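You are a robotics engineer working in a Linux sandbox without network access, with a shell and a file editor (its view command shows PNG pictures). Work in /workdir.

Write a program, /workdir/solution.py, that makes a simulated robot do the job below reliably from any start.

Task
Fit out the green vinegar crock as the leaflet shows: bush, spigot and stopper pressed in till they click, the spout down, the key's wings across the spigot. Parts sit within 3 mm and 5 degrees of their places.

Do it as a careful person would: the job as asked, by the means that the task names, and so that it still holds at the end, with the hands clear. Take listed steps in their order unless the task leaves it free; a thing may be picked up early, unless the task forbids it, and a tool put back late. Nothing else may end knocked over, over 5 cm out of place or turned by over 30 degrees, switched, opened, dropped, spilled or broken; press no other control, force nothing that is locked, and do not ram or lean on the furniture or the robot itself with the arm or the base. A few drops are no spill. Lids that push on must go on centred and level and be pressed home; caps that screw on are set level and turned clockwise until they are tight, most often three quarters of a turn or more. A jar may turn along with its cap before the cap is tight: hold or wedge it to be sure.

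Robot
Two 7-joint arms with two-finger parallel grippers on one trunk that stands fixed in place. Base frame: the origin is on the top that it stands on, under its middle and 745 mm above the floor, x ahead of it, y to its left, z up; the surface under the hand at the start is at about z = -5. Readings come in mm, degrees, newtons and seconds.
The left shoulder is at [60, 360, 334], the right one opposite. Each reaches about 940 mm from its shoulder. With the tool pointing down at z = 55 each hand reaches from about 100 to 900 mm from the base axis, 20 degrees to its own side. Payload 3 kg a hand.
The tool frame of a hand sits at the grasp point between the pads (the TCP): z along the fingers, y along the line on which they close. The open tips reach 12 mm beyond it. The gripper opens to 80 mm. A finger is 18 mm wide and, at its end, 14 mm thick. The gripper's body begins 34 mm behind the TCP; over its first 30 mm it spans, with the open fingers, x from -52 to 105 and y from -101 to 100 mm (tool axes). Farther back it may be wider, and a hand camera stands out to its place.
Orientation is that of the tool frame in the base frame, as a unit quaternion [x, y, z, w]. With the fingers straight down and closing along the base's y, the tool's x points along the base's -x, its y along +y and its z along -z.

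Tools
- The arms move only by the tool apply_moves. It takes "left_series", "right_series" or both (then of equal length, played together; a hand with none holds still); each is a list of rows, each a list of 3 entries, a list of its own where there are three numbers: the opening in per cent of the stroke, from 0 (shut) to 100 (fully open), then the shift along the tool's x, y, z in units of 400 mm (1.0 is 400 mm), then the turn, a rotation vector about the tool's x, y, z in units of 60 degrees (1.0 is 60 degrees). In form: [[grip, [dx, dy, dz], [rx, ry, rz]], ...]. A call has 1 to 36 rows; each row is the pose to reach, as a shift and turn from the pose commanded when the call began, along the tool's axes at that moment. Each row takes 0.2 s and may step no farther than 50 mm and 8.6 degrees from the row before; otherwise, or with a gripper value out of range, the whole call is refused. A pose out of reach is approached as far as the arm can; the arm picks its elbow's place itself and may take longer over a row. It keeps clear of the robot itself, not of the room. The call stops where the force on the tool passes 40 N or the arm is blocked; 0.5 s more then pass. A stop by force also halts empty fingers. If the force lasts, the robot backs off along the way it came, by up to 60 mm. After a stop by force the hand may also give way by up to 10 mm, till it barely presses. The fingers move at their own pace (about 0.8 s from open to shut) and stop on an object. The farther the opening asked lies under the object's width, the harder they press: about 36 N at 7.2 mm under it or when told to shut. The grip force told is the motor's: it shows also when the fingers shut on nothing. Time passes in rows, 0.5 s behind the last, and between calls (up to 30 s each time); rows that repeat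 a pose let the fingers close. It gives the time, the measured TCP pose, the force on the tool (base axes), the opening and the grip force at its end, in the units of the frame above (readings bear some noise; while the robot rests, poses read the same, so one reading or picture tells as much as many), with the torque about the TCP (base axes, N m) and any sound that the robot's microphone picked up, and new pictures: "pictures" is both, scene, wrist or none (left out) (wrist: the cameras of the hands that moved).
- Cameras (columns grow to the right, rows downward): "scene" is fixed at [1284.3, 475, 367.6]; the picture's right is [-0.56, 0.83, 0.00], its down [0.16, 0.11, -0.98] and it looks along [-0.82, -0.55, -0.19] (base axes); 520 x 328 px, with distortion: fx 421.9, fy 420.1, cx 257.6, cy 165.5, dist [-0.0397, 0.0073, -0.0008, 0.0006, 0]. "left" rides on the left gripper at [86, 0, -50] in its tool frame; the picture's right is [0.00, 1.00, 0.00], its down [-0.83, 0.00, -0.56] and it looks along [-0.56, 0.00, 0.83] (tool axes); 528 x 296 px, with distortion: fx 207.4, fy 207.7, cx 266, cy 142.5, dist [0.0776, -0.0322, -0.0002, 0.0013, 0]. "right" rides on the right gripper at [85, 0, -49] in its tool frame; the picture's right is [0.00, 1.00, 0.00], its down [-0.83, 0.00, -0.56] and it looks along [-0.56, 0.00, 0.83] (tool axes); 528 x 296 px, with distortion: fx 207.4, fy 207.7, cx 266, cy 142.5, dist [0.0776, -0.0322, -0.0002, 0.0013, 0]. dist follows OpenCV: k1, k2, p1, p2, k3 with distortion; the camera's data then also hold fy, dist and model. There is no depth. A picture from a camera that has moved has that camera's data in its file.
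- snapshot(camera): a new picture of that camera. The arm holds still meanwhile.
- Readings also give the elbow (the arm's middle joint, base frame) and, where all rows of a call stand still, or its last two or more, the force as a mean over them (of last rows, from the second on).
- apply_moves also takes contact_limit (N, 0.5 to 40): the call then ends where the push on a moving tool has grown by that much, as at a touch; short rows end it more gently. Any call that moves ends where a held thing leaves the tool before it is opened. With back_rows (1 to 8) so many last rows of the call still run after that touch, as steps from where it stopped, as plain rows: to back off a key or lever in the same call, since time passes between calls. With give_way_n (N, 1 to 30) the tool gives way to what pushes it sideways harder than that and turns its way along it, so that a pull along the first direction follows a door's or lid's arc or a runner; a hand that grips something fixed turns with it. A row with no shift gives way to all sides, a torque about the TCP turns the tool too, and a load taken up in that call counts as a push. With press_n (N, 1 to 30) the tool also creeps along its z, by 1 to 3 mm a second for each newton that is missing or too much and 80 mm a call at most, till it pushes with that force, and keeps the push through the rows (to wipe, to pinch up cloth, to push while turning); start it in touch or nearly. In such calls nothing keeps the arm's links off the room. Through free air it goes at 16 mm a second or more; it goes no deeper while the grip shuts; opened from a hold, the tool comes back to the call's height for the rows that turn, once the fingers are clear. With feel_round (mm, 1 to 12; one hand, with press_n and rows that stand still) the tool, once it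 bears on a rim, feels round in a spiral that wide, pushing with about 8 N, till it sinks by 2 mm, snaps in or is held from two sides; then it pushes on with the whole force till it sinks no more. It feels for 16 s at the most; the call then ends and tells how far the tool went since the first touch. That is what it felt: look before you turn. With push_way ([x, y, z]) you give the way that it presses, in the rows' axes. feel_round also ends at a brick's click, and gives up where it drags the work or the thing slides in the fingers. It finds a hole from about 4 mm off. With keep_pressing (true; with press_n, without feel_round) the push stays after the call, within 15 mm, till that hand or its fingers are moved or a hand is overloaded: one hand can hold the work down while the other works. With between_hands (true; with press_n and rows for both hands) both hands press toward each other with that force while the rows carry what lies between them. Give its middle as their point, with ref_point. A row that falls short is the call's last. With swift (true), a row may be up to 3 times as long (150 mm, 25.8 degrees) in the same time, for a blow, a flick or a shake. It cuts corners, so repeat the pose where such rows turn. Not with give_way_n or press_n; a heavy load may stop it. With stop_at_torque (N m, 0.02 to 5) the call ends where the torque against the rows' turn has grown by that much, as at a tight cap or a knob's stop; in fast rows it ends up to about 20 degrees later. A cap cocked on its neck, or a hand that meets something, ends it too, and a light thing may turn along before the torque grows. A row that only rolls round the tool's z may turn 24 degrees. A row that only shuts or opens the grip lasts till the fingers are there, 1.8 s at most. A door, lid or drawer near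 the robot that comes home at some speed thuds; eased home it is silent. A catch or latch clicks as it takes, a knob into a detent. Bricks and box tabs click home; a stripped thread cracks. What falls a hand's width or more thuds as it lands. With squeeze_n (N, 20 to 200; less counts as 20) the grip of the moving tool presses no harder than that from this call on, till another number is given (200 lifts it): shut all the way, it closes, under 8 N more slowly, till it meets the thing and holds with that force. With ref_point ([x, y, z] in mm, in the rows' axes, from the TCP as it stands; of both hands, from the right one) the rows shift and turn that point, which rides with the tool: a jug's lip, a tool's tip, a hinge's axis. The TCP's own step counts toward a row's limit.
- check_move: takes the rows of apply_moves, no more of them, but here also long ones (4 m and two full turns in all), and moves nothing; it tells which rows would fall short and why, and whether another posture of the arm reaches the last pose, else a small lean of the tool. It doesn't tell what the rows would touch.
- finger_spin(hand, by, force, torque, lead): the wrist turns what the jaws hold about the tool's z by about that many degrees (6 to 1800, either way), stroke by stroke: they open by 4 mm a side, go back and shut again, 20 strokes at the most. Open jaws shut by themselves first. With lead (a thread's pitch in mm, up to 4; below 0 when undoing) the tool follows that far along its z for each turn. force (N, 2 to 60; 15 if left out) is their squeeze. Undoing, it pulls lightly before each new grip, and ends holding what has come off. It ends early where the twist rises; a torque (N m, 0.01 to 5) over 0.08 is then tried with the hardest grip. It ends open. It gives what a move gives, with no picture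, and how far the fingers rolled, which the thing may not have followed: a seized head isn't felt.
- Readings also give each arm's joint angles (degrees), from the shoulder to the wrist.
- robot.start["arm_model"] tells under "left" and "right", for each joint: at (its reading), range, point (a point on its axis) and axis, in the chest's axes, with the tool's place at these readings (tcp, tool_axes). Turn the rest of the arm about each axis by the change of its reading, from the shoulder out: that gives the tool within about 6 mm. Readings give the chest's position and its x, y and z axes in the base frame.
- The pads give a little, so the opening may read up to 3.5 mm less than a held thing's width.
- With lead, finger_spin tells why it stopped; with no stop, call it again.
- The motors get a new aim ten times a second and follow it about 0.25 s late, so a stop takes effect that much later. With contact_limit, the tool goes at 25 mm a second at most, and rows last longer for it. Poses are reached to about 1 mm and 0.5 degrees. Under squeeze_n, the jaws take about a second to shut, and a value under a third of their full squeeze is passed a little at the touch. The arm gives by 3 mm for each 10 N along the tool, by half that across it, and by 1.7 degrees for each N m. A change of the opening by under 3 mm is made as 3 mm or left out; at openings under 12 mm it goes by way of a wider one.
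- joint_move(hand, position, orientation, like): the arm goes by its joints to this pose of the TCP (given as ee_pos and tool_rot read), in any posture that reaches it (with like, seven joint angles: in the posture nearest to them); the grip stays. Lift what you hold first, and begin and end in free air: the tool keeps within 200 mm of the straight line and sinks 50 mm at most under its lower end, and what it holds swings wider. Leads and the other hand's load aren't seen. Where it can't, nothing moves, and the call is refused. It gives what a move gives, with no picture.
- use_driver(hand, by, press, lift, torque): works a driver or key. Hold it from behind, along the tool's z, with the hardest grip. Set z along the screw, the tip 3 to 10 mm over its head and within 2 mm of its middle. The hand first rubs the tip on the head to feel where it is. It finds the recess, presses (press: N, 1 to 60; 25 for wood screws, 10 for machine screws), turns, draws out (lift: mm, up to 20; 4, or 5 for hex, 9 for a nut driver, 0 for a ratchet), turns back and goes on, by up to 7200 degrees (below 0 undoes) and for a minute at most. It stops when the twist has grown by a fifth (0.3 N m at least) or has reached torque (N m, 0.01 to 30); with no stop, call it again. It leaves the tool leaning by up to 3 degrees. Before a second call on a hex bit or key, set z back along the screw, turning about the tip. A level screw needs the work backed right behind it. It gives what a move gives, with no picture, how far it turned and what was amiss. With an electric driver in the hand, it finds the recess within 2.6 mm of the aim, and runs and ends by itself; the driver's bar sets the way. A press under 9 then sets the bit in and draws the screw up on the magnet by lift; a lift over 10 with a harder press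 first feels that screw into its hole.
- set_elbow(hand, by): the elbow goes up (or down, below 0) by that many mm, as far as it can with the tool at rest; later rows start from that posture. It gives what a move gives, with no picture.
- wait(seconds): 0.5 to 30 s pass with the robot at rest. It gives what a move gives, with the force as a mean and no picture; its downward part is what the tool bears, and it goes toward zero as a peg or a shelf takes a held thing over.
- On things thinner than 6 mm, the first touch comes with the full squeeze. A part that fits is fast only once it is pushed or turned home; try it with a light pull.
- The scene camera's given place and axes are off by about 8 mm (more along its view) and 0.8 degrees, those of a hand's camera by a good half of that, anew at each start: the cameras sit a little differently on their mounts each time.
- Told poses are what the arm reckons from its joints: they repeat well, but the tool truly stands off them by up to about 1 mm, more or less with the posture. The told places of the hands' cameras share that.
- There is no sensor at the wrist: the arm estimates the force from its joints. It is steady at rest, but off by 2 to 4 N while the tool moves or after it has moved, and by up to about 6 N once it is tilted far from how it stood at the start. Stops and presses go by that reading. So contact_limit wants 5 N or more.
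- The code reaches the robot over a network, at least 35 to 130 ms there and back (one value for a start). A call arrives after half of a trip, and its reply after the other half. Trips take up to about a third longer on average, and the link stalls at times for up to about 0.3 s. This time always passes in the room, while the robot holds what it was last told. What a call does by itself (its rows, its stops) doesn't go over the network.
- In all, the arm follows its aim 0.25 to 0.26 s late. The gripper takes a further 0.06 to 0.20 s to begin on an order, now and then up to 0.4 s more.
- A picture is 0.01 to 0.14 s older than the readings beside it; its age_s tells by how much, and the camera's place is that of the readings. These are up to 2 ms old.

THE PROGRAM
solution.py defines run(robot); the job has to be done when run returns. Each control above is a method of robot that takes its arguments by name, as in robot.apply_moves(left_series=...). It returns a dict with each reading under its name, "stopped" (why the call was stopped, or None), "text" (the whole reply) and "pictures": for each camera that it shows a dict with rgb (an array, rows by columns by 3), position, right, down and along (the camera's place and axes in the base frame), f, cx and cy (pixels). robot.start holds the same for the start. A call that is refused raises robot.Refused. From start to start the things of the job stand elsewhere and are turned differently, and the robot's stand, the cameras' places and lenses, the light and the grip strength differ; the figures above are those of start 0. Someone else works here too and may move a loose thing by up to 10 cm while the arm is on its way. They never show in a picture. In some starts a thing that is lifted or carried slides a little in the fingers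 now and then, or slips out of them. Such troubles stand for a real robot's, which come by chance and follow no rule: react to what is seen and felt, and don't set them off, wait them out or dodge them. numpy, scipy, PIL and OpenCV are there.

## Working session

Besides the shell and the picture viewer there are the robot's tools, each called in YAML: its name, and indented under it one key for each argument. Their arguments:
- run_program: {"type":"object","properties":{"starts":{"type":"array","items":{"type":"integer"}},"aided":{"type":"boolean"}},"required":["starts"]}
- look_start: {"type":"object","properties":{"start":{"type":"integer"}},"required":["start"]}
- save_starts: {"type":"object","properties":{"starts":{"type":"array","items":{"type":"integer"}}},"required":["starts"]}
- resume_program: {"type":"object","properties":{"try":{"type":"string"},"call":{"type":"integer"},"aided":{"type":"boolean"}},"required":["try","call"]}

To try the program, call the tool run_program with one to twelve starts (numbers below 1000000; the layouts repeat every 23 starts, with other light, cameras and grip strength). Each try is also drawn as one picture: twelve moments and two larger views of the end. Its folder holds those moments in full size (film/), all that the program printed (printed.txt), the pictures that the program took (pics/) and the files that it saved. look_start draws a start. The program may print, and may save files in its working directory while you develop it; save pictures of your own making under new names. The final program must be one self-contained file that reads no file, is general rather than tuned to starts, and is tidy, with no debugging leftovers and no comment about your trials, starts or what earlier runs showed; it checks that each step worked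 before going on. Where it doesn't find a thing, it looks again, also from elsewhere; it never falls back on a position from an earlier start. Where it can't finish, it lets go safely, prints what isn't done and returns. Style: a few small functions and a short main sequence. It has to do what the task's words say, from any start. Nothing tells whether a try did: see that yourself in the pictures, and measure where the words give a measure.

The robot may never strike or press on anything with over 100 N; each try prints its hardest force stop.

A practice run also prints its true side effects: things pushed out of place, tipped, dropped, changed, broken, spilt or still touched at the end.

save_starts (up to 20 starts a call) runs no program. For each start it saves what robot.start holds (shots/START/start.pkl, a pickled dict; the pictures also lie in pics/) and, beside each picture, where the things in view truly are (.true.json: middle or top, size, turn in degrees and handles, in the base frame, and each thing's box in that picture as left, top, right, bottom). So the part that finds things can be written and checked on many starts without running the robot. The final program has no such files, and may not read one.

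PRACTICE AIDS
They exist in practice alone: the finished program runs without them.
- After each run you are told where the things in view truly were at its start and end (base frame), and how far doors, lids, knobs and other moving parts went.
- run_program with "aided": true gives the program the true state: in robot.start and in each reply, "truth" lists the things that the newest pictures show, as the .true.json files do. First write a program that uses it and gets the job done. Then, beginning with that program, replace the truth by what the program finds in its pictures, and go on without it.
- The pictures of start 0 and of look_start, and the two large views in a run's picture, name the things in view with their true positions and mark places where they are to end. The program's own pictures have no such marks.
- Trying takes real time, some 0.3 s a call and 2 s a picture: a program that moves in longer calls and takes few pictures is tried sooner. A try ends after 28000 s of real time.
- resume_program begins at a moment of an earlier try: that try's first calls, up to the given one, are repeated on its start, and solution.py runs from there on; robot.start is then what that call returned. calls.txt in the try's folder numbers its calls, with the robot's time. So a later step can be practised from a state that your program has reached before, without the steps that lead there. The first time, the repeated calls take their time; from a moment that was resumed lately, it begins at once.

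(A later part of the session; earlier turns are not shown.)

View /tmp/m.png

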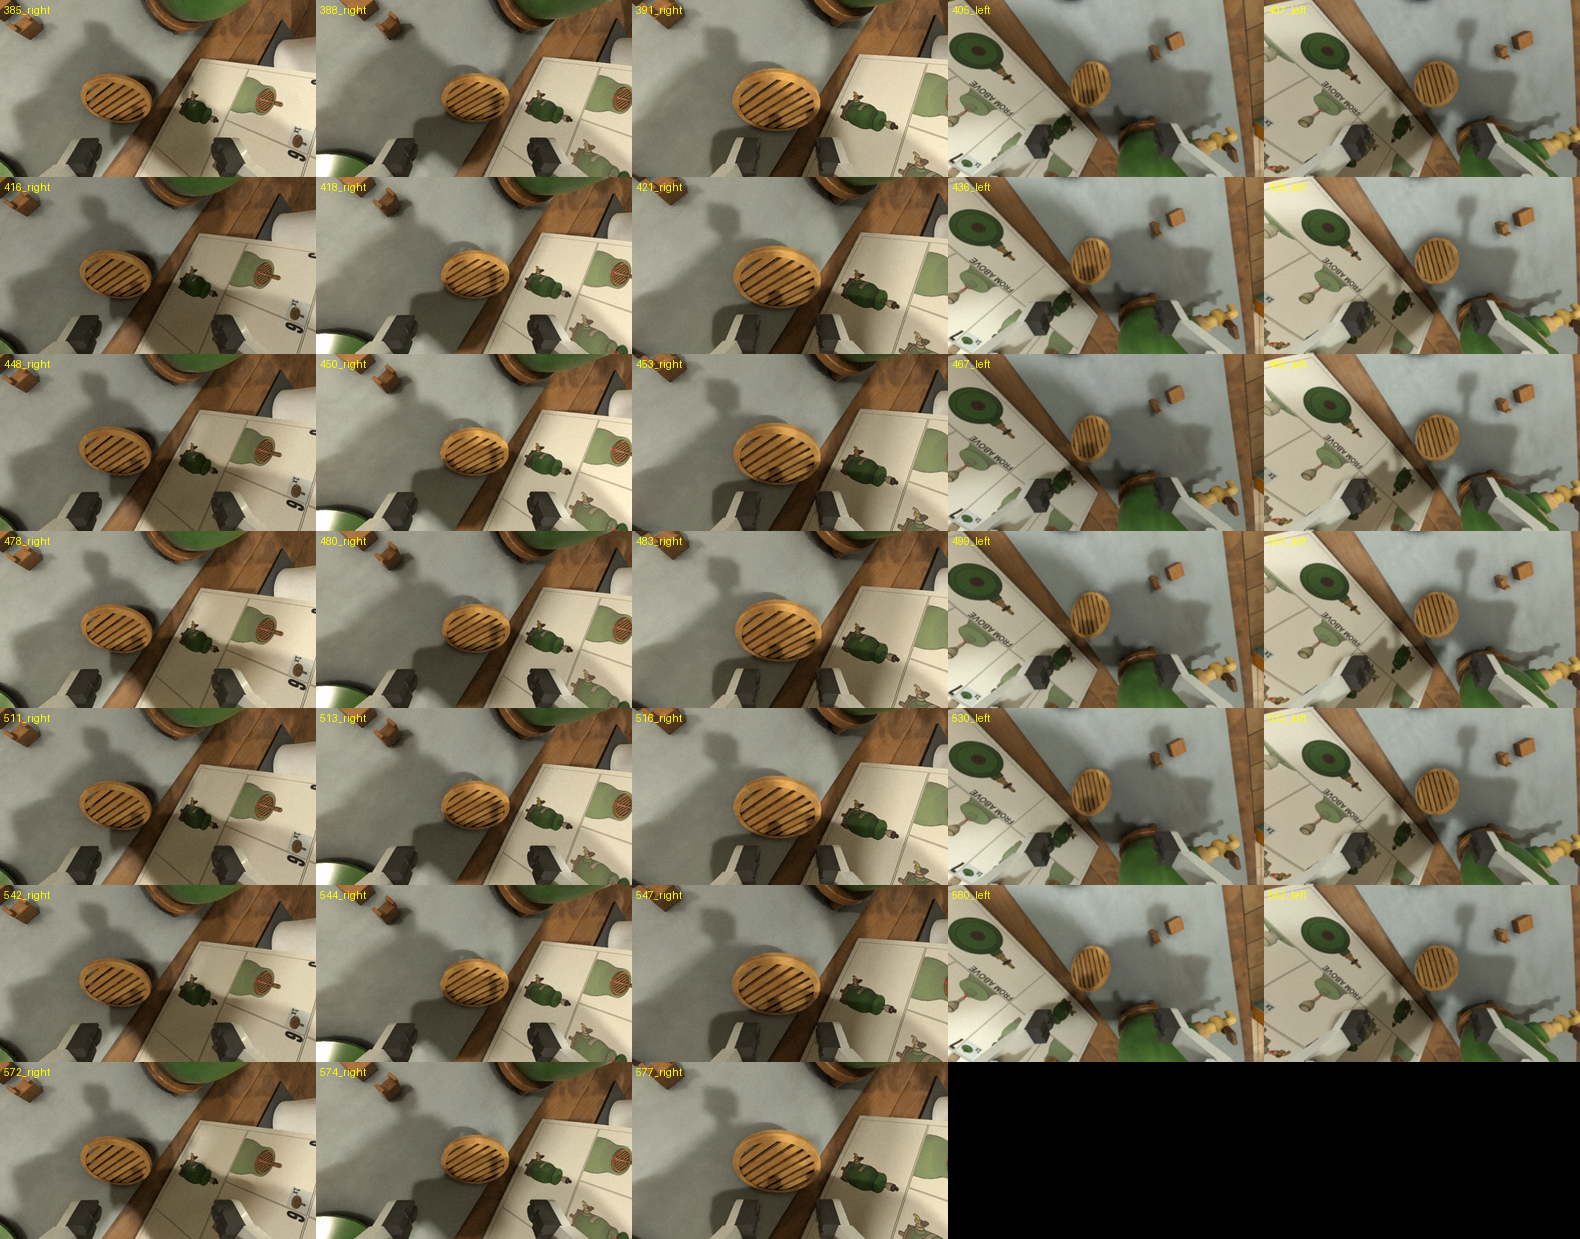

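```bash
cd /workdir && wc -l src/*.py && cat src/f_task.py
```

```text
  128 src/a_geom.py
  105 src/b_models.py
  149 src/c_view.py
  150 src/d_find.py
  330 src/e_arm.py
  573 src/f_task.py
   17 src/y_truth.py
   40 src/z_dbg.py
 1492 total

# ---------------------------------------------------------------- looking round

def loose_parts():
    return [part for part in PARTS if not part.started and not part.fitted]


def survey(arms, attempt):
    """Find the board, the crock and the loose parts, first from high up and then from closer by."""
    views = []
    for arm in arms:
        x, y = 420 + 50 * np.sin(2 * attempt), arm.shoulder[1] * (0.55 + 0.2 * (attempt % 2))
        arm.reach(pose(x, y, 460, yaw=180) @ pose(pitch=-28) @ DOWN, rest=1)
        arm.calibrate()
        views.append(arm.look())
    BOARD.at = find_board(views)
    CROCK.at = find_crock(views)
    views = [look_at(arms, apply(BOARD.at, [0, 280, 0]), 360).look()]
    front = heading(CROCK.at[:3, 0]) + np.array([-30, 0, 30])
    close = side_views(look_at(arms, apply(CROCK.at, [30, 0, 180]), 200, yaws=front, slants=(30, 40)))
    CROCK.at, agree = measure(CROCK, around(CROCK.at, 5) + around(slide(CROCK, CROCK.at, close[0], 12)[1], 5), close)
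    check(CROCK, "close", agree)
    if agree < 0.38:
        raise Lost("the crock is not seen clearly")
    BOARD.at[2, 3], CROCK.spot = CROCK.at[2, 3], CROCK.at[:3, 3] if CROCK.spot is None else CROCK.spot
    views += [close[0], look_at(arms, apply(BOARD.at, [0, -280, 0]), 360).look()]
    for part in PARTS:
        part.at = CROCK.at @ part.sticks if part.started else None
    for part in sorted(loose_parts(), key=lambda part: -np.ptp(part.cloud, axis=0).prod()):
        sure, at = find_part(part, views, BOARD.at[:3, 3], (180, 450))
        part.at = at if sure > 1.1 else None
        check(part, "survey")


def search(part, arms):
    """Look for the part from one place after another, beginning where it was last."""
    half_board = (-70, 160), (110, 130), (-70, 370), (110, 370)
    spots = apply(BOARD.at, [(x, side * y, 0) for x, y in half_board for side in (1, -1)])
    if part.spot is not None:
        spots = sorted([part.spot, *spots], key=lambda spot: norm(spot - part.spot))
    part.sticks, part.strayed, best = None, True, (0.95, None)
    for spot in spots:
        views = side_views(look_at(arms, spot, 260, slants=(0, 10, 25)))
        best = max(best, find_strayed(part, views, spot), key=lambda b: b[0])
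        if best[0] > 1.2:
            break
    if best[1] is None:
        part.sticks = part.seat     # look next whether it has dropped into its seat
        raise Lost(f"the {part.name} is not in sight")
    part.at = best[1]
    check(part, "search")


# ---------------------------------------------------------------- planning

@dataclass
class Grasp:
    arm: Arm
    at: np.ndarray          # the tool's pose in the part's frame
    width: float            # the part's width between the pads
    proper: bool = True     # whether it is square on the handle


def seats(part):
    """The poses in which the part would sit right."""
    return [CROCK.at @ part.seat @ pose(yaw=turn) for turn in part.turns]


def nearest_seat(part):
    return min(seats(part), key=lambda seat: norm(turn_between(seat, part.at)))


def lookout(part, goal):
    """Where the hand halts on its way to this pose at the seat: so far back that its camera sees past the fingers."""
    hover = pose(*(0, 0, 35) + seats(part)[0][:3, 2] * (part.depth + 10)) @ goal
    x, _, z = apply(inv(hover) @ CROCK.at, part.mouth[:3])
    return hover @ pose(z=min(0, z + (x - 50) / 1.3))


def rim_pinches(sides):
    """Poses of a hand on the crock's rim at these bearings, in the crock's frame."""
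    return [pose(yaw=side) @ pose(54.5, 0, 202, yaw=flip) @ pose(pitch=lean) @ DOWN
            for side in sides for flip in (90, 270) for lean in range(-30, 31, 15)]


def plan_seating(part, arm, grasp, room):
    """The cost, the part's turn in its seat and, where the crock could slide or tip, the other hand's pose on the rim.

    Where the hands have no room for that, the part is only set in loosely, to be pressed home with a better grasp.
    """
    goals, best = [seat @ grasp for seat in ([part.at] if part.started else seats(part))], (np.inf, None, None)
    rims = rim_pinches(ROUND[3:10] if part is KEY else ROUND)
    hover = (0, 0, 75) if part.started else [(lookout(part, goal) - goal)[:3, 3] + (0, 0, 10) for goal in goals]
    for cost, (_, turn) in itertools.islice(easiest([arm], goals, room, part.width + PLAY, hover=hover), 3):
        if part not in TAP:
            return cost, turn, None
        if not part.started:
            best = min(best, (cost + (130 if part is KEY else 230), turn, None), key=lambda b: b[0])
        poses = [pose(z=z) @ goals[turn] @ pose(y=y) for y, z in ((0, 0), (-30, 35), (30, 35))]
        busy = np.concatenate([np.r_[hand_spheres(at, 80), arm.links(joints)]
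                               for at in poses if (joints := arm.solve(at)) is not None])
        for more, (_, i) in itertools.islice(easiest([arm.other], [CROCK.at @ rim for rim in rims], room, 40, busy), 1):
            best = min(best, (cost + more, turn, rims[i]), key=lambda b: b[0])
    return best


def off_ground(part, tool):
    """This pose of the tool in the part's frame, lifted if the fingertips would else meet what the part lies on."""
    tips = tool[2, 3] + 12 * tool[2, 2] - 9 * abs(tool[2, 0])
    return inv(part.at) @ pose(z=max(0, part.at[2, 3] - grounded(part, part.at)[2, 3] + 0.5 - tips)) @ tool


def grasp_on(part, turn, lean):
    """The tool's pose on the part's handle. A leaning finger reaches lower, so it is set higher over a flange."""
    handle = part.handle + (min(abs(lean), 30) / 10 if part in (KEY, LID, STOPPER) else 0)
    return off_ground(part, part.at @ pose(z=handle, pitch=lean, yaw=turn) @ DOWN @ pose(z=-2.5))


def plan_grasp(part, arms, room, seating=None):
    """The grasp that best suits where the part lies and where it goes, or None. `seating` keeps costs once found."""
    choices = list(itertools.product(part.turns, range(-min(part.lean, 100), 66, 5)))
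    grasps = [grasp_on(part, *choice) for choice in choices]
    seating, best = {} if seating is None else seating, (np.inf, None)
    for cost, (arm, i) in easiest(arms, [part.at @ grasp for grasp in grasps], room, part.width + PLAY):
        if cost > best[0] - min((c for c in seating.values() if c < np.inf), default=0) + 40:
            break
        kind = arm, choices[i] if part.started else choices[i][1]
        if kind not in seating:
            seating[kind] = plan_seating(part, arm, grasps[i], room)[0]
        best = min(best, (cost + seating[kind], Grasp(arm, grasps[i], part.width)), key=lambda b: b[0])
    note("cost", best[0])
    return best[1]


def can_stand(part, grasp):
    """Whether a hand with this grasp can stand the part upright."""
    if not grasp or not grasp.proper or part in (KEY, CUP):
        return False
    tool = grounded(part, pose()) @ grasp.at
    return tool[2, 2] < -0.22 and (hand_spheres(tool, part.width) @ [0, 0, 1, -1]).min() > 7


def pinch(part, tool):
    """This pose of the tool in the part's frame, centred on what lies between the pads, and the width of that."""
    grasp = off_ground(part, tool)
    x, y, z = apply(inv(grasp), part.cloud).T
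    between = y[np.maximum(abs(x), z) < max(12, np.maximum(abs(x), z).min() + 3)]
    return grasp @ pose(y=between.min() + np.ptp(between) / 2), np.ptp(between)


def plan_shift(part, arms, room):
    """The grasp with which the part is best stood up elsewhere, or else any that moves it."""
    turns = ROUND[::3] if part is SPIGOT else part.turns
    grasps = [(grasp_on(part, turn, lean), part.width, True)
              for turn in turns for lean in range(-part.lean, part.lean + 1, 4)]
    grasps += [(*pinch(part, pose(*apply(part.at, [0, 0, z]), pitch=tilt, yaw=yaw) @ DOWN @ pose(x)), False)
               for z in np.linspace(part.cloud[:, 2].min() + 5, part.cloud[:, 2].max() - 5, 4)
               for tilt, x in ((-35, 0), (0, 0), (20, 0), (26, 8)) for yaw in heading(part.at[:3, 2]) + np.array(ROUND)]
    grasps = [grasp for grasp in grasps if 6 < grasp[1] < 80 - PLAY]
    ways = easiest(arms, [part.at @ grasp[0] for grasp in grasps], room, [grasp[1] + PLAY for grasp in grasps])
    best = (np.inf, None)
    for cost, (arm, i) in itertools.takewhile(lambda way: way[0] < best[0], ways):
        grasp = Grasp(arm, *grasps[i])
        cost += (0 if can_stand(part, grasp) else 120) + (0 if grasp.proper else grasp.width)
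        best = min(best, (cost, grasp), key=lambda b: b[0])
    return best[1]


def open_places(arm, resting):
    """A sample of the roomy places where the hand can put its part down with these axes, the easiest first."""
    room, grasp, resting = Room(), inv(arm.hold), grounded(arm.load, resting)
    resting[2, 3] -= min(0, *hand_spheres(resting @ grasp, arm.span + 24)[len(HAND):] @ [0, 0, 1, -1])
    spots = [apply(BOARD.at, [(x, side * y, 0) for x in range(-105, 106, 30) for y in range(110, 381, 30)])
             for side in (1, -1)]
    spots = [spot for half in spots for spot in half[room.tree.query(half + (0, 0, 40))[0].argsort()[-20:]]]
    places = random.sample([pose(*spot, yaw=yaw) @ resting for spot in spots for yaw in ROUND], 150)
    return [places[i] for _, (_, i) in easiest([arm], [place @ grasp for place in places], room, arm.span + 24)]


def free_place(arm):
    """Where to put the held part so that it and the part now due can be taken for their seats.

    Failing that, a place from which it can be stood up will do, and failing that it is tipped over anywhere.
    """
    part, due, arms, seating = arm.load, loose_parts()[0], [arm, arm.other], {}

    def ready():
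        return plan_grasp(part, arms, Room(part), seating) and (part is due or plan_grasp(due, arms, Room(due)))

    def standable():
        return can_stand(part, plan_shift(part, arms, Room(part)))

    options = [(pose(), ready)] if can_stand(part, arm.grasp) else []
    for resting, suits in options + [(arm.origin, ready), (arm.origin, standable)]:
        for place in open_places(arm, resting):
            part.at = place
            suitable, part.at = suits(), None
            if suitable:
                return place
    for tipped in sorted((pose(pitch=tilt) @ DOWN @ arm.hold for tilt in range(-50, 51, 20)), key=lambda at: -at[2, 2]):
        if places := open_places(arm, tipped):
            return random.choice(places)
    raise Trouble(f"there is no room to put the {part.name} down")


def way_out(arm):
    """Poses that lift the held part, after drawing it out from under the crock's belly or tap if it lies there."""
    room = Room(BOARD, *PARTS)
    body = np.r_[hand_spheres(arm.tool, arm.span), np.insert(apply(arm.origin, arm.load.cloud[::10]), 3, 0, 1)]
    shifts = sorted(itertools.product(range(-60, 61, 15), repeat=2), key=norm)
    shift = next((shift for shift in shifts
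                  if all(room.clearance(body + (*shift, z, 0)) > 6 for z in range(15, 120, 8))), (0, 0))
    return [pose(*step) @ arm.tool for step in ((0, 0, 12), (*shift, 15), (*shift, 50))]


# ---------------------------------------------------------------- handling

def take(arm, goal, width, slack=4, play=PLAY):
    """Come down on the goal and shut the fingers on something that wide."""
    if arm.move(pose(z=25) @ goal, goal, grip=width + play, step=3, contact_limit=8):
        if gap(arm.tool, goal) > 4:
            arm.missed.append(goal)
            raise Trouble(f"the {arm.side} hand met something on its way down")
        arm.move(pose(z=1) @ arm.tool, rest=1)
    arm.move(grip=0, rest=5, squeeze_n=60)
    arm.span = arm.read("gripper_width")
    if arm.span < 5 or abs(arm.span - width) > slack:
        raise Trouble(f"the {arm.side} hand did not get a proper grip")
    arm.tare()


def let_go(arm, out=(0, 0, 0)):
    """Open the fingers and draw them off. A pad that clings to the thing is given a pull and time to come free."""
    arm.load, wide = None, arm.grip or min(arm.read("gripper_width") + PLAY, 80)
    arm.move(grip=wide, rest=4)
    for waits in range(25):
        here, away = arm.tool, pose(*np.multiply(out, 12)) @ arm.tool
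        if arm.read("gripper_width") > arm.grip - 0.55 or waits > 15:
            arm.move(away, pose(z=25) @ away, step=3, contact_limit=11)
            if not arm.reply["stopped"]:
                break
        note("CAUGHT")
        arm.move(here, grip=min(wide + 11, 80), step=5, rest=60)
    else:
        raise Trouble(f"the {arm.side} hand does not come free")
    arm.move(pose(z=50) @ away, step=12)
    arm.move(grip=80, rest=2)


def close_in(part, grasp):
    """Bring the hand over the part and measure it on the way; tells whether it is still where it was thought to be."""
    arm, planned, part.spot = grasp.arm, part.at @ grasp.at, part.at[:3, 3]
    park(arm.other)
    travel(arm, pose(z=75) @ planned, grip=80)
    views = side_views(arm)
    if (at := track(part, views)) is None and part.started:
        track_crock(views, WHOLE)
    part.at = at
    check(part, "hover")
    if part.at is None or gap(planned, part.at @ grasp.at) > 15 or norm(turn_between(planned, part.at @ grasp.at)) > 20:
        return False
    arm.reach(pose(z=35) @ part.at @ grasp.at, grip=min(grasp.width + 24, 80), step=15, rest=2)
    views.append(arm.look())
    if not part.started and ((at := track(part, views[2:])) is None or gap(part.at, at) > 4):
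        return False
    part.at, _ = measure(part, [part.at], views)
    check(part, "near")
    return True


def pick(part, arms, plan):
    """Take the part, following it if it is moved meanwhile; gives the arm that holds it."""
    for _ in range(4):
        if part.at is None:
            search(part, arms)
        if (grasp := plan(part, arms, Room(part))) is None:
            raise Trouble(f"the {part.name} cannot be taken for its seat as it lies")
        note("plan", part.name, grasp.arm.side, angle(grasp.at[:3, 2], [0, 0, -1]), plan.__name__, grasp.width, grasp.proper)
        if close_in(part, grasp):
            break
    else:
        part.at = None
        raise Trouble(f"the {part.name} does not stay put")
    if part in DISCS and gap(part.at, seats(part)[0]) > 6:
        part.sticks = None
    arm, goal = grasp.arm, part.at @ off_ground(part, part.at @ grasp.at)
    arm.grasp, arm.origin, part.at = grasp, part.at, part.at if part.started else None
    take(arm, goal, grasp.width, 4 if grasp.proper else 40)
    arm.load, arm.hold = part, pose(y=-(inv(arm.tool) @ goal)[1, 3]) @ inv(arm.tool) @ arm.origin
    if not part.started:
        arm.seen = arm.hold
        arm.seen, arm.clarity = follow_slide(arm, [arm.look()], slack=3.5, sideways=2)
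        arm.reach(*way_out(arm), step=12)
    return arm


def put_down(arm, place):
    """Lower the held part onto the place till it touches, and let go."""
    part, goal = arm.load, place @ inv(arm.hold)
    travel(arm, pose(z=35) @ goal)
    arm.move(pose(z=-3) @ goal, step=2, contact_limit=5)
    let_go(arm)
    part.at, part.spot = place, place[:3, 3]


def draw_crock_off(part, arms):
    """Draw the crock a little away from a part too close to it. Raised at the front, it slides without tipping."""
    away = unit((CROCK.spot - apply(part.at, part.middle)) * (1, 1, 0))
    shift = pose(*(CROCK.spot + 29 * away - CROCK.at[:3, 3])[:2])
    rims = rim_pinches([heading(away @ CROCK.at[:3, :3])])
    _, (arm, i) = next(easiest(arms, [CROCK.at @ rim for rim in rims], Room(), 40), (0, (None, 0)))
    if arm is None or LID.fitted or gap(pose(), shift) < 10 or gap(part.at, CROCK.at) > 190:
        raise Trouble(f"no hand can take the {part.name} as it lies")
    park(arm.other)
    steady_crock(arm, rims[i])
    lifted = pose(z=6) @ arm.tool
    arm.move(lifted, shift @ lifted, shift @ arm.tool, step=1.5, rest=2)
    let_go(arm)
    raise Lost("the crock had to be moved")


def make_ready(part, arms):
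    """If the part cannot be taken for its seat, set aside the part in its way, or else stand it up in the open."""
    for _ in range(3):
        if part.at is None:
            search(part, arms)
        if part.started or plan_grasp(part, arms, Room(part)):
            return
        near = [other for other in loose_parts() if other.at is not None and 0 < gap(other.at, part.at) < 200]
        moved = next((other for other in near if plan_grasp(part, arms, Room(part, other))), part)
        if not plan_shift(moved, arms, Room(moved)):
            draw_crock_off(moved, arms)
        arm = pick(moved, arms, plan_shift)
        put_down(arm, free_place(arm))
        search(moved, arms)


def follow_slide(arm, views, slack, sideways):
    """How the held part now looks in the hand, and how clearly. A slide of more than the slack corrects its hold."""
    views = [View({**views[0].lens, "rgb": view.lens["rgb"]}, views[0].tool, arm.span, arm.mount) for view in views]
    tool, up = views[0].tool, (arm.hold @ inv(arm.origin))[:3, 2]
    plumb = tool @ pose(pitch=heading(-up[::-2]))
    slides = [plumb @ pose(z=z, pitch=pitch) @ inv(plumb)
              for z in (0, -2, 2, 4, 7, 10, 13) for pitch in (0, -5, 5, -9, 9)]
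    fits = [refine(arm.load, slid @ tool @ arm.seen, views, [sideways, 0.3, 2, 0.3, 4, 1], plumb) for slid in slides]
    at, agree = max(fits, key=lambda fit: fit[1] + 0.1 * (fit is fits[0]))
    seen = inv(tool) @ at
    slid = seen @ inv(arm.seen)
    note("slid", slack, slid[:3, 3], turn_between(pose(), slid), fits[0][1], agree)
    if gap(pose(), slid) > slack or norm(turn_between(pose(), slid)) > 2.5 * slack:
        arm.hold, arm.seen = slid @ arm.hold, seen
    return seen, agree


def steady_crock(arm, rim):
    """Pinch the crock's rim."""
    goal = CROCK.at @ rim
    travel(arm, pose(z=45) @ goal, grip=40, rest=1)
    at, agree = measure(CROCK, around(CROCK.at, 4), [arm.look()], LID.mouth, yaw=0)
    check(CROCK, "rim", agree, (at - CROCK.at)[:3, 3], at=at)
    if gap(at, CROCK.at) > 10 or agree < 0.25:
        raise Lost("the crock is not where it was")
    take(arm, blend(goal, at @ rim, 0.5), 11, play=29)


def press(arm, way, force, limit, until=lambda: False):
    """Inch along the way, by the limit at most and giving way to the sides, until the push is that force."""
    start = arm.tool
    for _ in range(40):
        felt = arm.read("wrist_force") - arm.rest_force
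        missing, sideways = force + felt @ way, felt - (felt @ way) * way
        if abs(missing) < 2.5 or until() or abs((arm.tool - start)[:3, 3] @ way) > limit:
            break
        shift = way * np.clip(missing / 4, -3, 1.4) + sideways / 10 * (norm(sideways) > 4.5)
        if arm.move(pose(*shift) @ arm.tool, rest=2):
            break
    note("press", force, missing, _, sideways)
    return missing < 2.5 or until()


def short(arm):
    """How far the held part still stands out of its seat."""
    return (inv(seats(arm.load)[0]) @ arm.tool @ arm.hold)[2, 3]


def laid_in(arm):
    """Whether the held part is a disc that is so far down in the crock's mouth that it can be let go."""
    return arm.load in DISCS and short(arm) < 3.5


def withdraw(arm, trouble=None):
    """Draw the held part back from its seat and give up this attempt."""
    part = arm.load
    part.at = part.sticks = None
    back = pose(*seats(part)[0][:3, 2] * (part.depth + 10 - short(arm))) @ arm.tool
    arm.move(back, pose(z=35) @ back, step=6)
    raise trouble or Askew(f"the {part.name} did not go into its hole")


def enter(arm, seat):
    """Bring the held part into the mouth of its seat, feeling for the hole if it lands on the rim."""
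    part, goal, way = arm.load, seat @ inv(arm.hold), -seat[:3, 2]
    arm.reach(pose(*-way * (part.depth + 5)) @ goal, step=12, within=0.8)
    seen, agree = follow_slide(arm, [arm.look()], slack=np.inf, sideways=0.35)
    check(part, "before", at=arm.tool @ arm.hold)
    if gap(pose(), seen @ inv(arm.seen)) > 3.5 or agree < 0.5 * arm.clarity:
        withdraw(arm, Trouble(f"the {part.name} has slid in the fingers"))
    arm.tare()
    Arm.clicks += min(0, clicks_due(part) - part.snaps)     # its own catch cannot hold yet
    arm.move(pose(*way * (-2.3 if part in DISCS else 3)) @ goal, step=2.5, contact_limit=7)
    note("short", short(arm))
    bears = press(arm, way, 9, short(arm) + 7, lambda: laid_in(arm))
    if short(arm) > part.depth - 5:
        arm.move(rest=8, press_n=8, feel_round=4, push_way=(way @ goal[:3, :3]).tolist())
        bears = press(arm, way, 9, short(arm) + 7, lambda: laid_in(arm))
    note("short", short(arm))
    if not bears or short(arm) > (19 if part is KEY else 5):     # only the key is tight all the way in
        withdraw(arm)
    part.at, part.sticks = arm.tool @ arm.hold, inv(CROCK.at) @ arm.tool @ arm.hold


def clicks_due(part):
    """How many of the catches up to this part's have not been heard to take, or have popped open since."""
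    return sum(other.snaps for other in PARTS[:PARTS.index(part) + 1]) - Arm.clicks


def thumb_bush(arm, way):
    """Push on the bush's face with the fingertips, quickly, before it sags out; tells whether it bore the push."""
    arm.load, face = None, arm.tool
    arm.move(grip=BUSH.width + 8, rest=1)
    arm.move(pose(*-22 * way) @ face)
    arm.move(grip=12, rest=1)
    arm.tare()
    arm.move(face, step=2, contact_limit=7)
    bore = press(arm, way, 33, 8, lambda: clicks_due(BUSH) < 1)
    press(arm, way, 2, 12)
    return bore


def press_home(arm, steadied, again):
    """Push the held part in, firmly if the crock is steady; tells whether it clicked or bore the push in its seat."""
    part, way = arm.load, -seats(arm.load)[0][:3, 2]
    force = (33 if part.snaps else 20) if steadied or part is STOPPER else 9
    limit = 2.5 if part is BUSH else short(arm) + 7     # cork may slide in the pinch
    bore = press(arm, way, force, limit, lambda: part.snaps and clicks_due(part) < 1)
    press(arm, way, 2, 12)
    proud = 0 if part.snaps and clicks_due(part) < 1 else max(short(arm), 0)
    note("short", short(arm), Arm.clicks)
    part.at = pose(*way * (short(arm) - proud)) @ arm.tool @ arm.hold
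    part.sticks = inv(CROCK.at) @ part.at
    if part is BUSH and clicks_due(part) > 0:
        bore = steadied and thumb_bush(arm, way)
    elif not bore and not again:
        withdraw(arm)
    home = bore and proud < (3 if part.snaps else 2.3 if again else 1.5)
    if home and again and part.snaps:       # what again bears the whole force in its seat has clicked unheard
        Arm.clicks += clicks_due(part)
    return home


def count_as(part, fitted):
    """Count the part as a piece of the crock, or else as sitting loosely in its seat."""
    part.fitted, part.at, part.sticks = (True, None, None) if fitted else (False, seats(part)[0], part.seat)
    CROCK.model[2:] = [Solid(solid.profile, other.seat @ solid.at, solid.slab, solid.stretch)
                       for other in PARTS if other.fitted for solid in other.model]


def looks_seated(part, views):
    """Whether the pictures show the part in its seat and turned the right way."""
    seat = nearest_seat(part)
    at, agree = max((refine(part, start, views, [2, 2, 2, 1, 1, 5], seat) for start in (seat, part.at)),
                    key=lambda fit: fit[1])
    note("seated", (inv(seat) @ at)[:3, 3], turn_between(seat, at), agree)
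    check(part, "nominal", at=seat)
    deep = part.snaps or (inv(seat) @ at)[2, 3] < 3
    return agree > 0.35 and deep and (part is not KEY or abs(turn_between(seat, at)[2]) < 4)


def insert(arm):
    """Bring the held part to its seat, press it home and let go of it."""
    part, again = arm.load, arm.load.started
    _, turn, rim = plan_seating(part, arm, inv(arm.hold), Room(part))
    if turn is None:
        raise Trouble(f"the hands have no room to fit the {part.name}")
    if not again:
        travel(arm, lookout(part, seats(part)[turn] @ inv(arm.hold)))
    if rim is not None:
        steady_crock(arm.other, rim)
    if not again:
        views, hold = side_views(arm), arm.hold
        if follow_slide(arm, views, slack=1.8, sideways=0.35)[1] < 0.42 * arm.clarity:
            raise Askew(f"the {part.name} sits askew in the fingers")
        if norm(turn_between(hold, arm.hold)) > 5:
            raise Trouble(f"the {part.name} has turned in the fingers")
        track_crock(views, part.mouth)
        enter(arm, seats(part)[turn])
    elif part is KEY or angle(part.at[:3, 2], seats(part)[0][:3, 2]) > 4:
        straight = frame(nearest_seat(part)[:3, :3], apply(part.at, [0, 0, -short(arm)])) @ pose(z=short(arm))
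        arm.move(straight @ inv(arm.hold), rest=1)
    if rim is not None:
        press(arm.other, DOWN[:3, 2], 22, 8)
    home = (laid_in(arm) and not again) or press_home(arm, rim is not None, again)
    let_go(arm, part.at[:3, 2])
    home = home and looks_seated(part, side_views(arm))
    if rim is not None:
        press(arm.other, DOWN[:3, 2], 0, 3)
        park(arm)
        let_go(arm.other)
    if home and not (part.snaps and clicks_due(part) > 0):
        count_as(part, fitted=True)


def clear_hands(arms, keep=None):
    """Let go of everything but the part to keep, putting a loose part back first, and move the free hands away."""
    for arm in arms:
        if (arm.load.started if arm.load else arm.tool[2, 3] < 350):
            let_go(arm)
    for arm in sorted(arms, key=lambda arm: (arm.load is not None, -arm.tool[2, 3])):
        if arm.load not in (None, keep):
            put_down(arm, free_place(arm) if arm.load.strayed else arm.origin)
        if arm.load is None and BOARD.at is not None:
            park(arm)


# ---------------------------------------------------------------- the job

def fit(part, arms):
    """Fit the part, starting afresh after each trouble unless it keeps coming back; tells whether the part is home."""
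    lost, troubles = CROCK.at is None, []
    for attempt in range(20):
        try:
            if troubles:
                anew = lost or isinstance(troubles[-1], Askew) or len(troubles) % 3 == 0
                clear_hands(arms, keep=None if anew else part)
            if lost:
                survey(arms, attempt)
                lost = False
            if not any(arm.load for arm in arms):
                make_ready(part, arms)
                pick(part, arms, plan_grasp)
            insert(next(arm for arm in arms if arm.load))
        except (Trouble, arms[0].robot.Refused) as trouble:
            print(f"{part.name}: {trouble}")
            note("TROUBLE", trouble)
            lost = lost or isinstance(trouble, Lost)
            troubles.append(trouble)
            if isinstance(trouble, Breakage) or list(map(str, troubles)).count(str(trouble)) > 6:
                break
        if part.fitted:
            break
    return part.fitted


def next_part():
    """The first part that is not home. A spigot that pops loose under the key is pressed in again by its nose."""
    if SPIGOT.fitted and KEY.fitted and clicks_due(SPIGOT) > 0:
        SPIGOT.handle, SPIGOT.width = 55, 14
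        count_as(SPIGOT, fitted=False)
    return next((part for part in PARTS if not part.fitted), None)


def run(robot):
    arms = left, right = Arm(robot, "left"), Arm(robot, "right")
    left.other, right.other = right, left
    while part := next_part():
        note("=====", part.name)
        if not fit(part, arms):
            print("Not fitted:", ", ".join(part.name for part in PARTS if not part.fitted))
            break
    try:
        clear_hands(arms)
    except (Trouble, robot.Refused) as trouble:
        print(f"The hands are not parked: {trouble}")
```

```bash
cd /workdir && ls && ls runs 2>/dev/null | tail -20; cat mk.sh; cat final.py; cat tools/pm.py; cat ct
```

```text
__pycache__
ct
final.py
final_v1.py
final_v2.py
lf
lg
lib0.py
mk.sh
pics
ps
runs
seg
shots
solution.py
src
src_017
src_022
src_023
src_024
src_032
src_043
src_045
src_047
src_051
src_v1
src_v2
start0
t1.py
t2.py
tools
v
062_start89
062_start90
062_start91
062_start92
062_start93
062_start94
063_start91
064_start91
065_start100
065_start101
065_start102
065_start103
065_start104
065_start105
065_start106
065_start95
065_start96
065_start97
065_start98
065_start99
#!/bin/bash
cd /workdir; cat src/a_geom.py src/b_models.py src/c_view.py src/d_find.py src/e_arm.py src/f_task.py src/y_truth.py "$@" src/z_dbg.py > solution.py; python3 -m py_compile solution.py
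import re
s=''.join(open(f'/workdir/src/{n}.py').read() for n in 'a_geom b_models c_view d_find e_arm f_task'.split())
s=re.sub(r'^ *(note|check)\(.*\n','',s,flags=re.M)
for a,b in [('''    agree, change = max(tries, key=lambda t: t[0])
    return nudge(change)''','''    return nudge(max(tries, key=lambda t: t[0])[1])'''),
 ('    sure, at = find(part, views, rests, apply','    return find(part, views, rests, apply'),('    return sure, at\n',''),
 ('for cost, choice in cheapest','for _, choice in cheapest')]:
    assert s.count(a)==1,a
    s=s.replace(a,b)
open('/workdir/solution.py','w').write(s)
for i,l in enumerate(s.split('\n'),1):
    if len(l)>120: print(i,len(l),l)
import sys,glob
from PIL import Image, ImageDraw
run,a,b=sys.argv[1],int(sys.argv[2]),int(sys.argv[3]); cols=int(sys.argv[4]) if len(sys.argv)>4 else 4
fs=[f for f in sorted(glob.glob(f'/workdir/runs/{run}/pics/*.png')) if a<=int(f.split('/')[-1].split('_')[0])<=b]
w=1584//cols; h=w*296//528
W=Image.new('RGB',(w*cols,h*((len(fs)+cols-1)//cols)))
for i,f in enumerate(fs):
    im=Image.open(f).convert('RGB').resize((w,h),Image.LANCZOS); ImageDraw.Draw(im).text((4,4),f.split('/')[-1][:-4],fill='yellow'); W.paste(im,(w*(i%cols),h*(i//cols)))
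W.save('/tmp/m.png'); print(len(fs))
#!/bin/bash
awk -v a=$2 -v b=$3 '{d=$2-t; t=$2} $1>=a&&$1<=b{printf "%s:%.1f%s ", $1,d,($4=="apply_moves"?"":substr($4,1,1))} END{print ""}' /workdir/runs/$1/calls.txt
```

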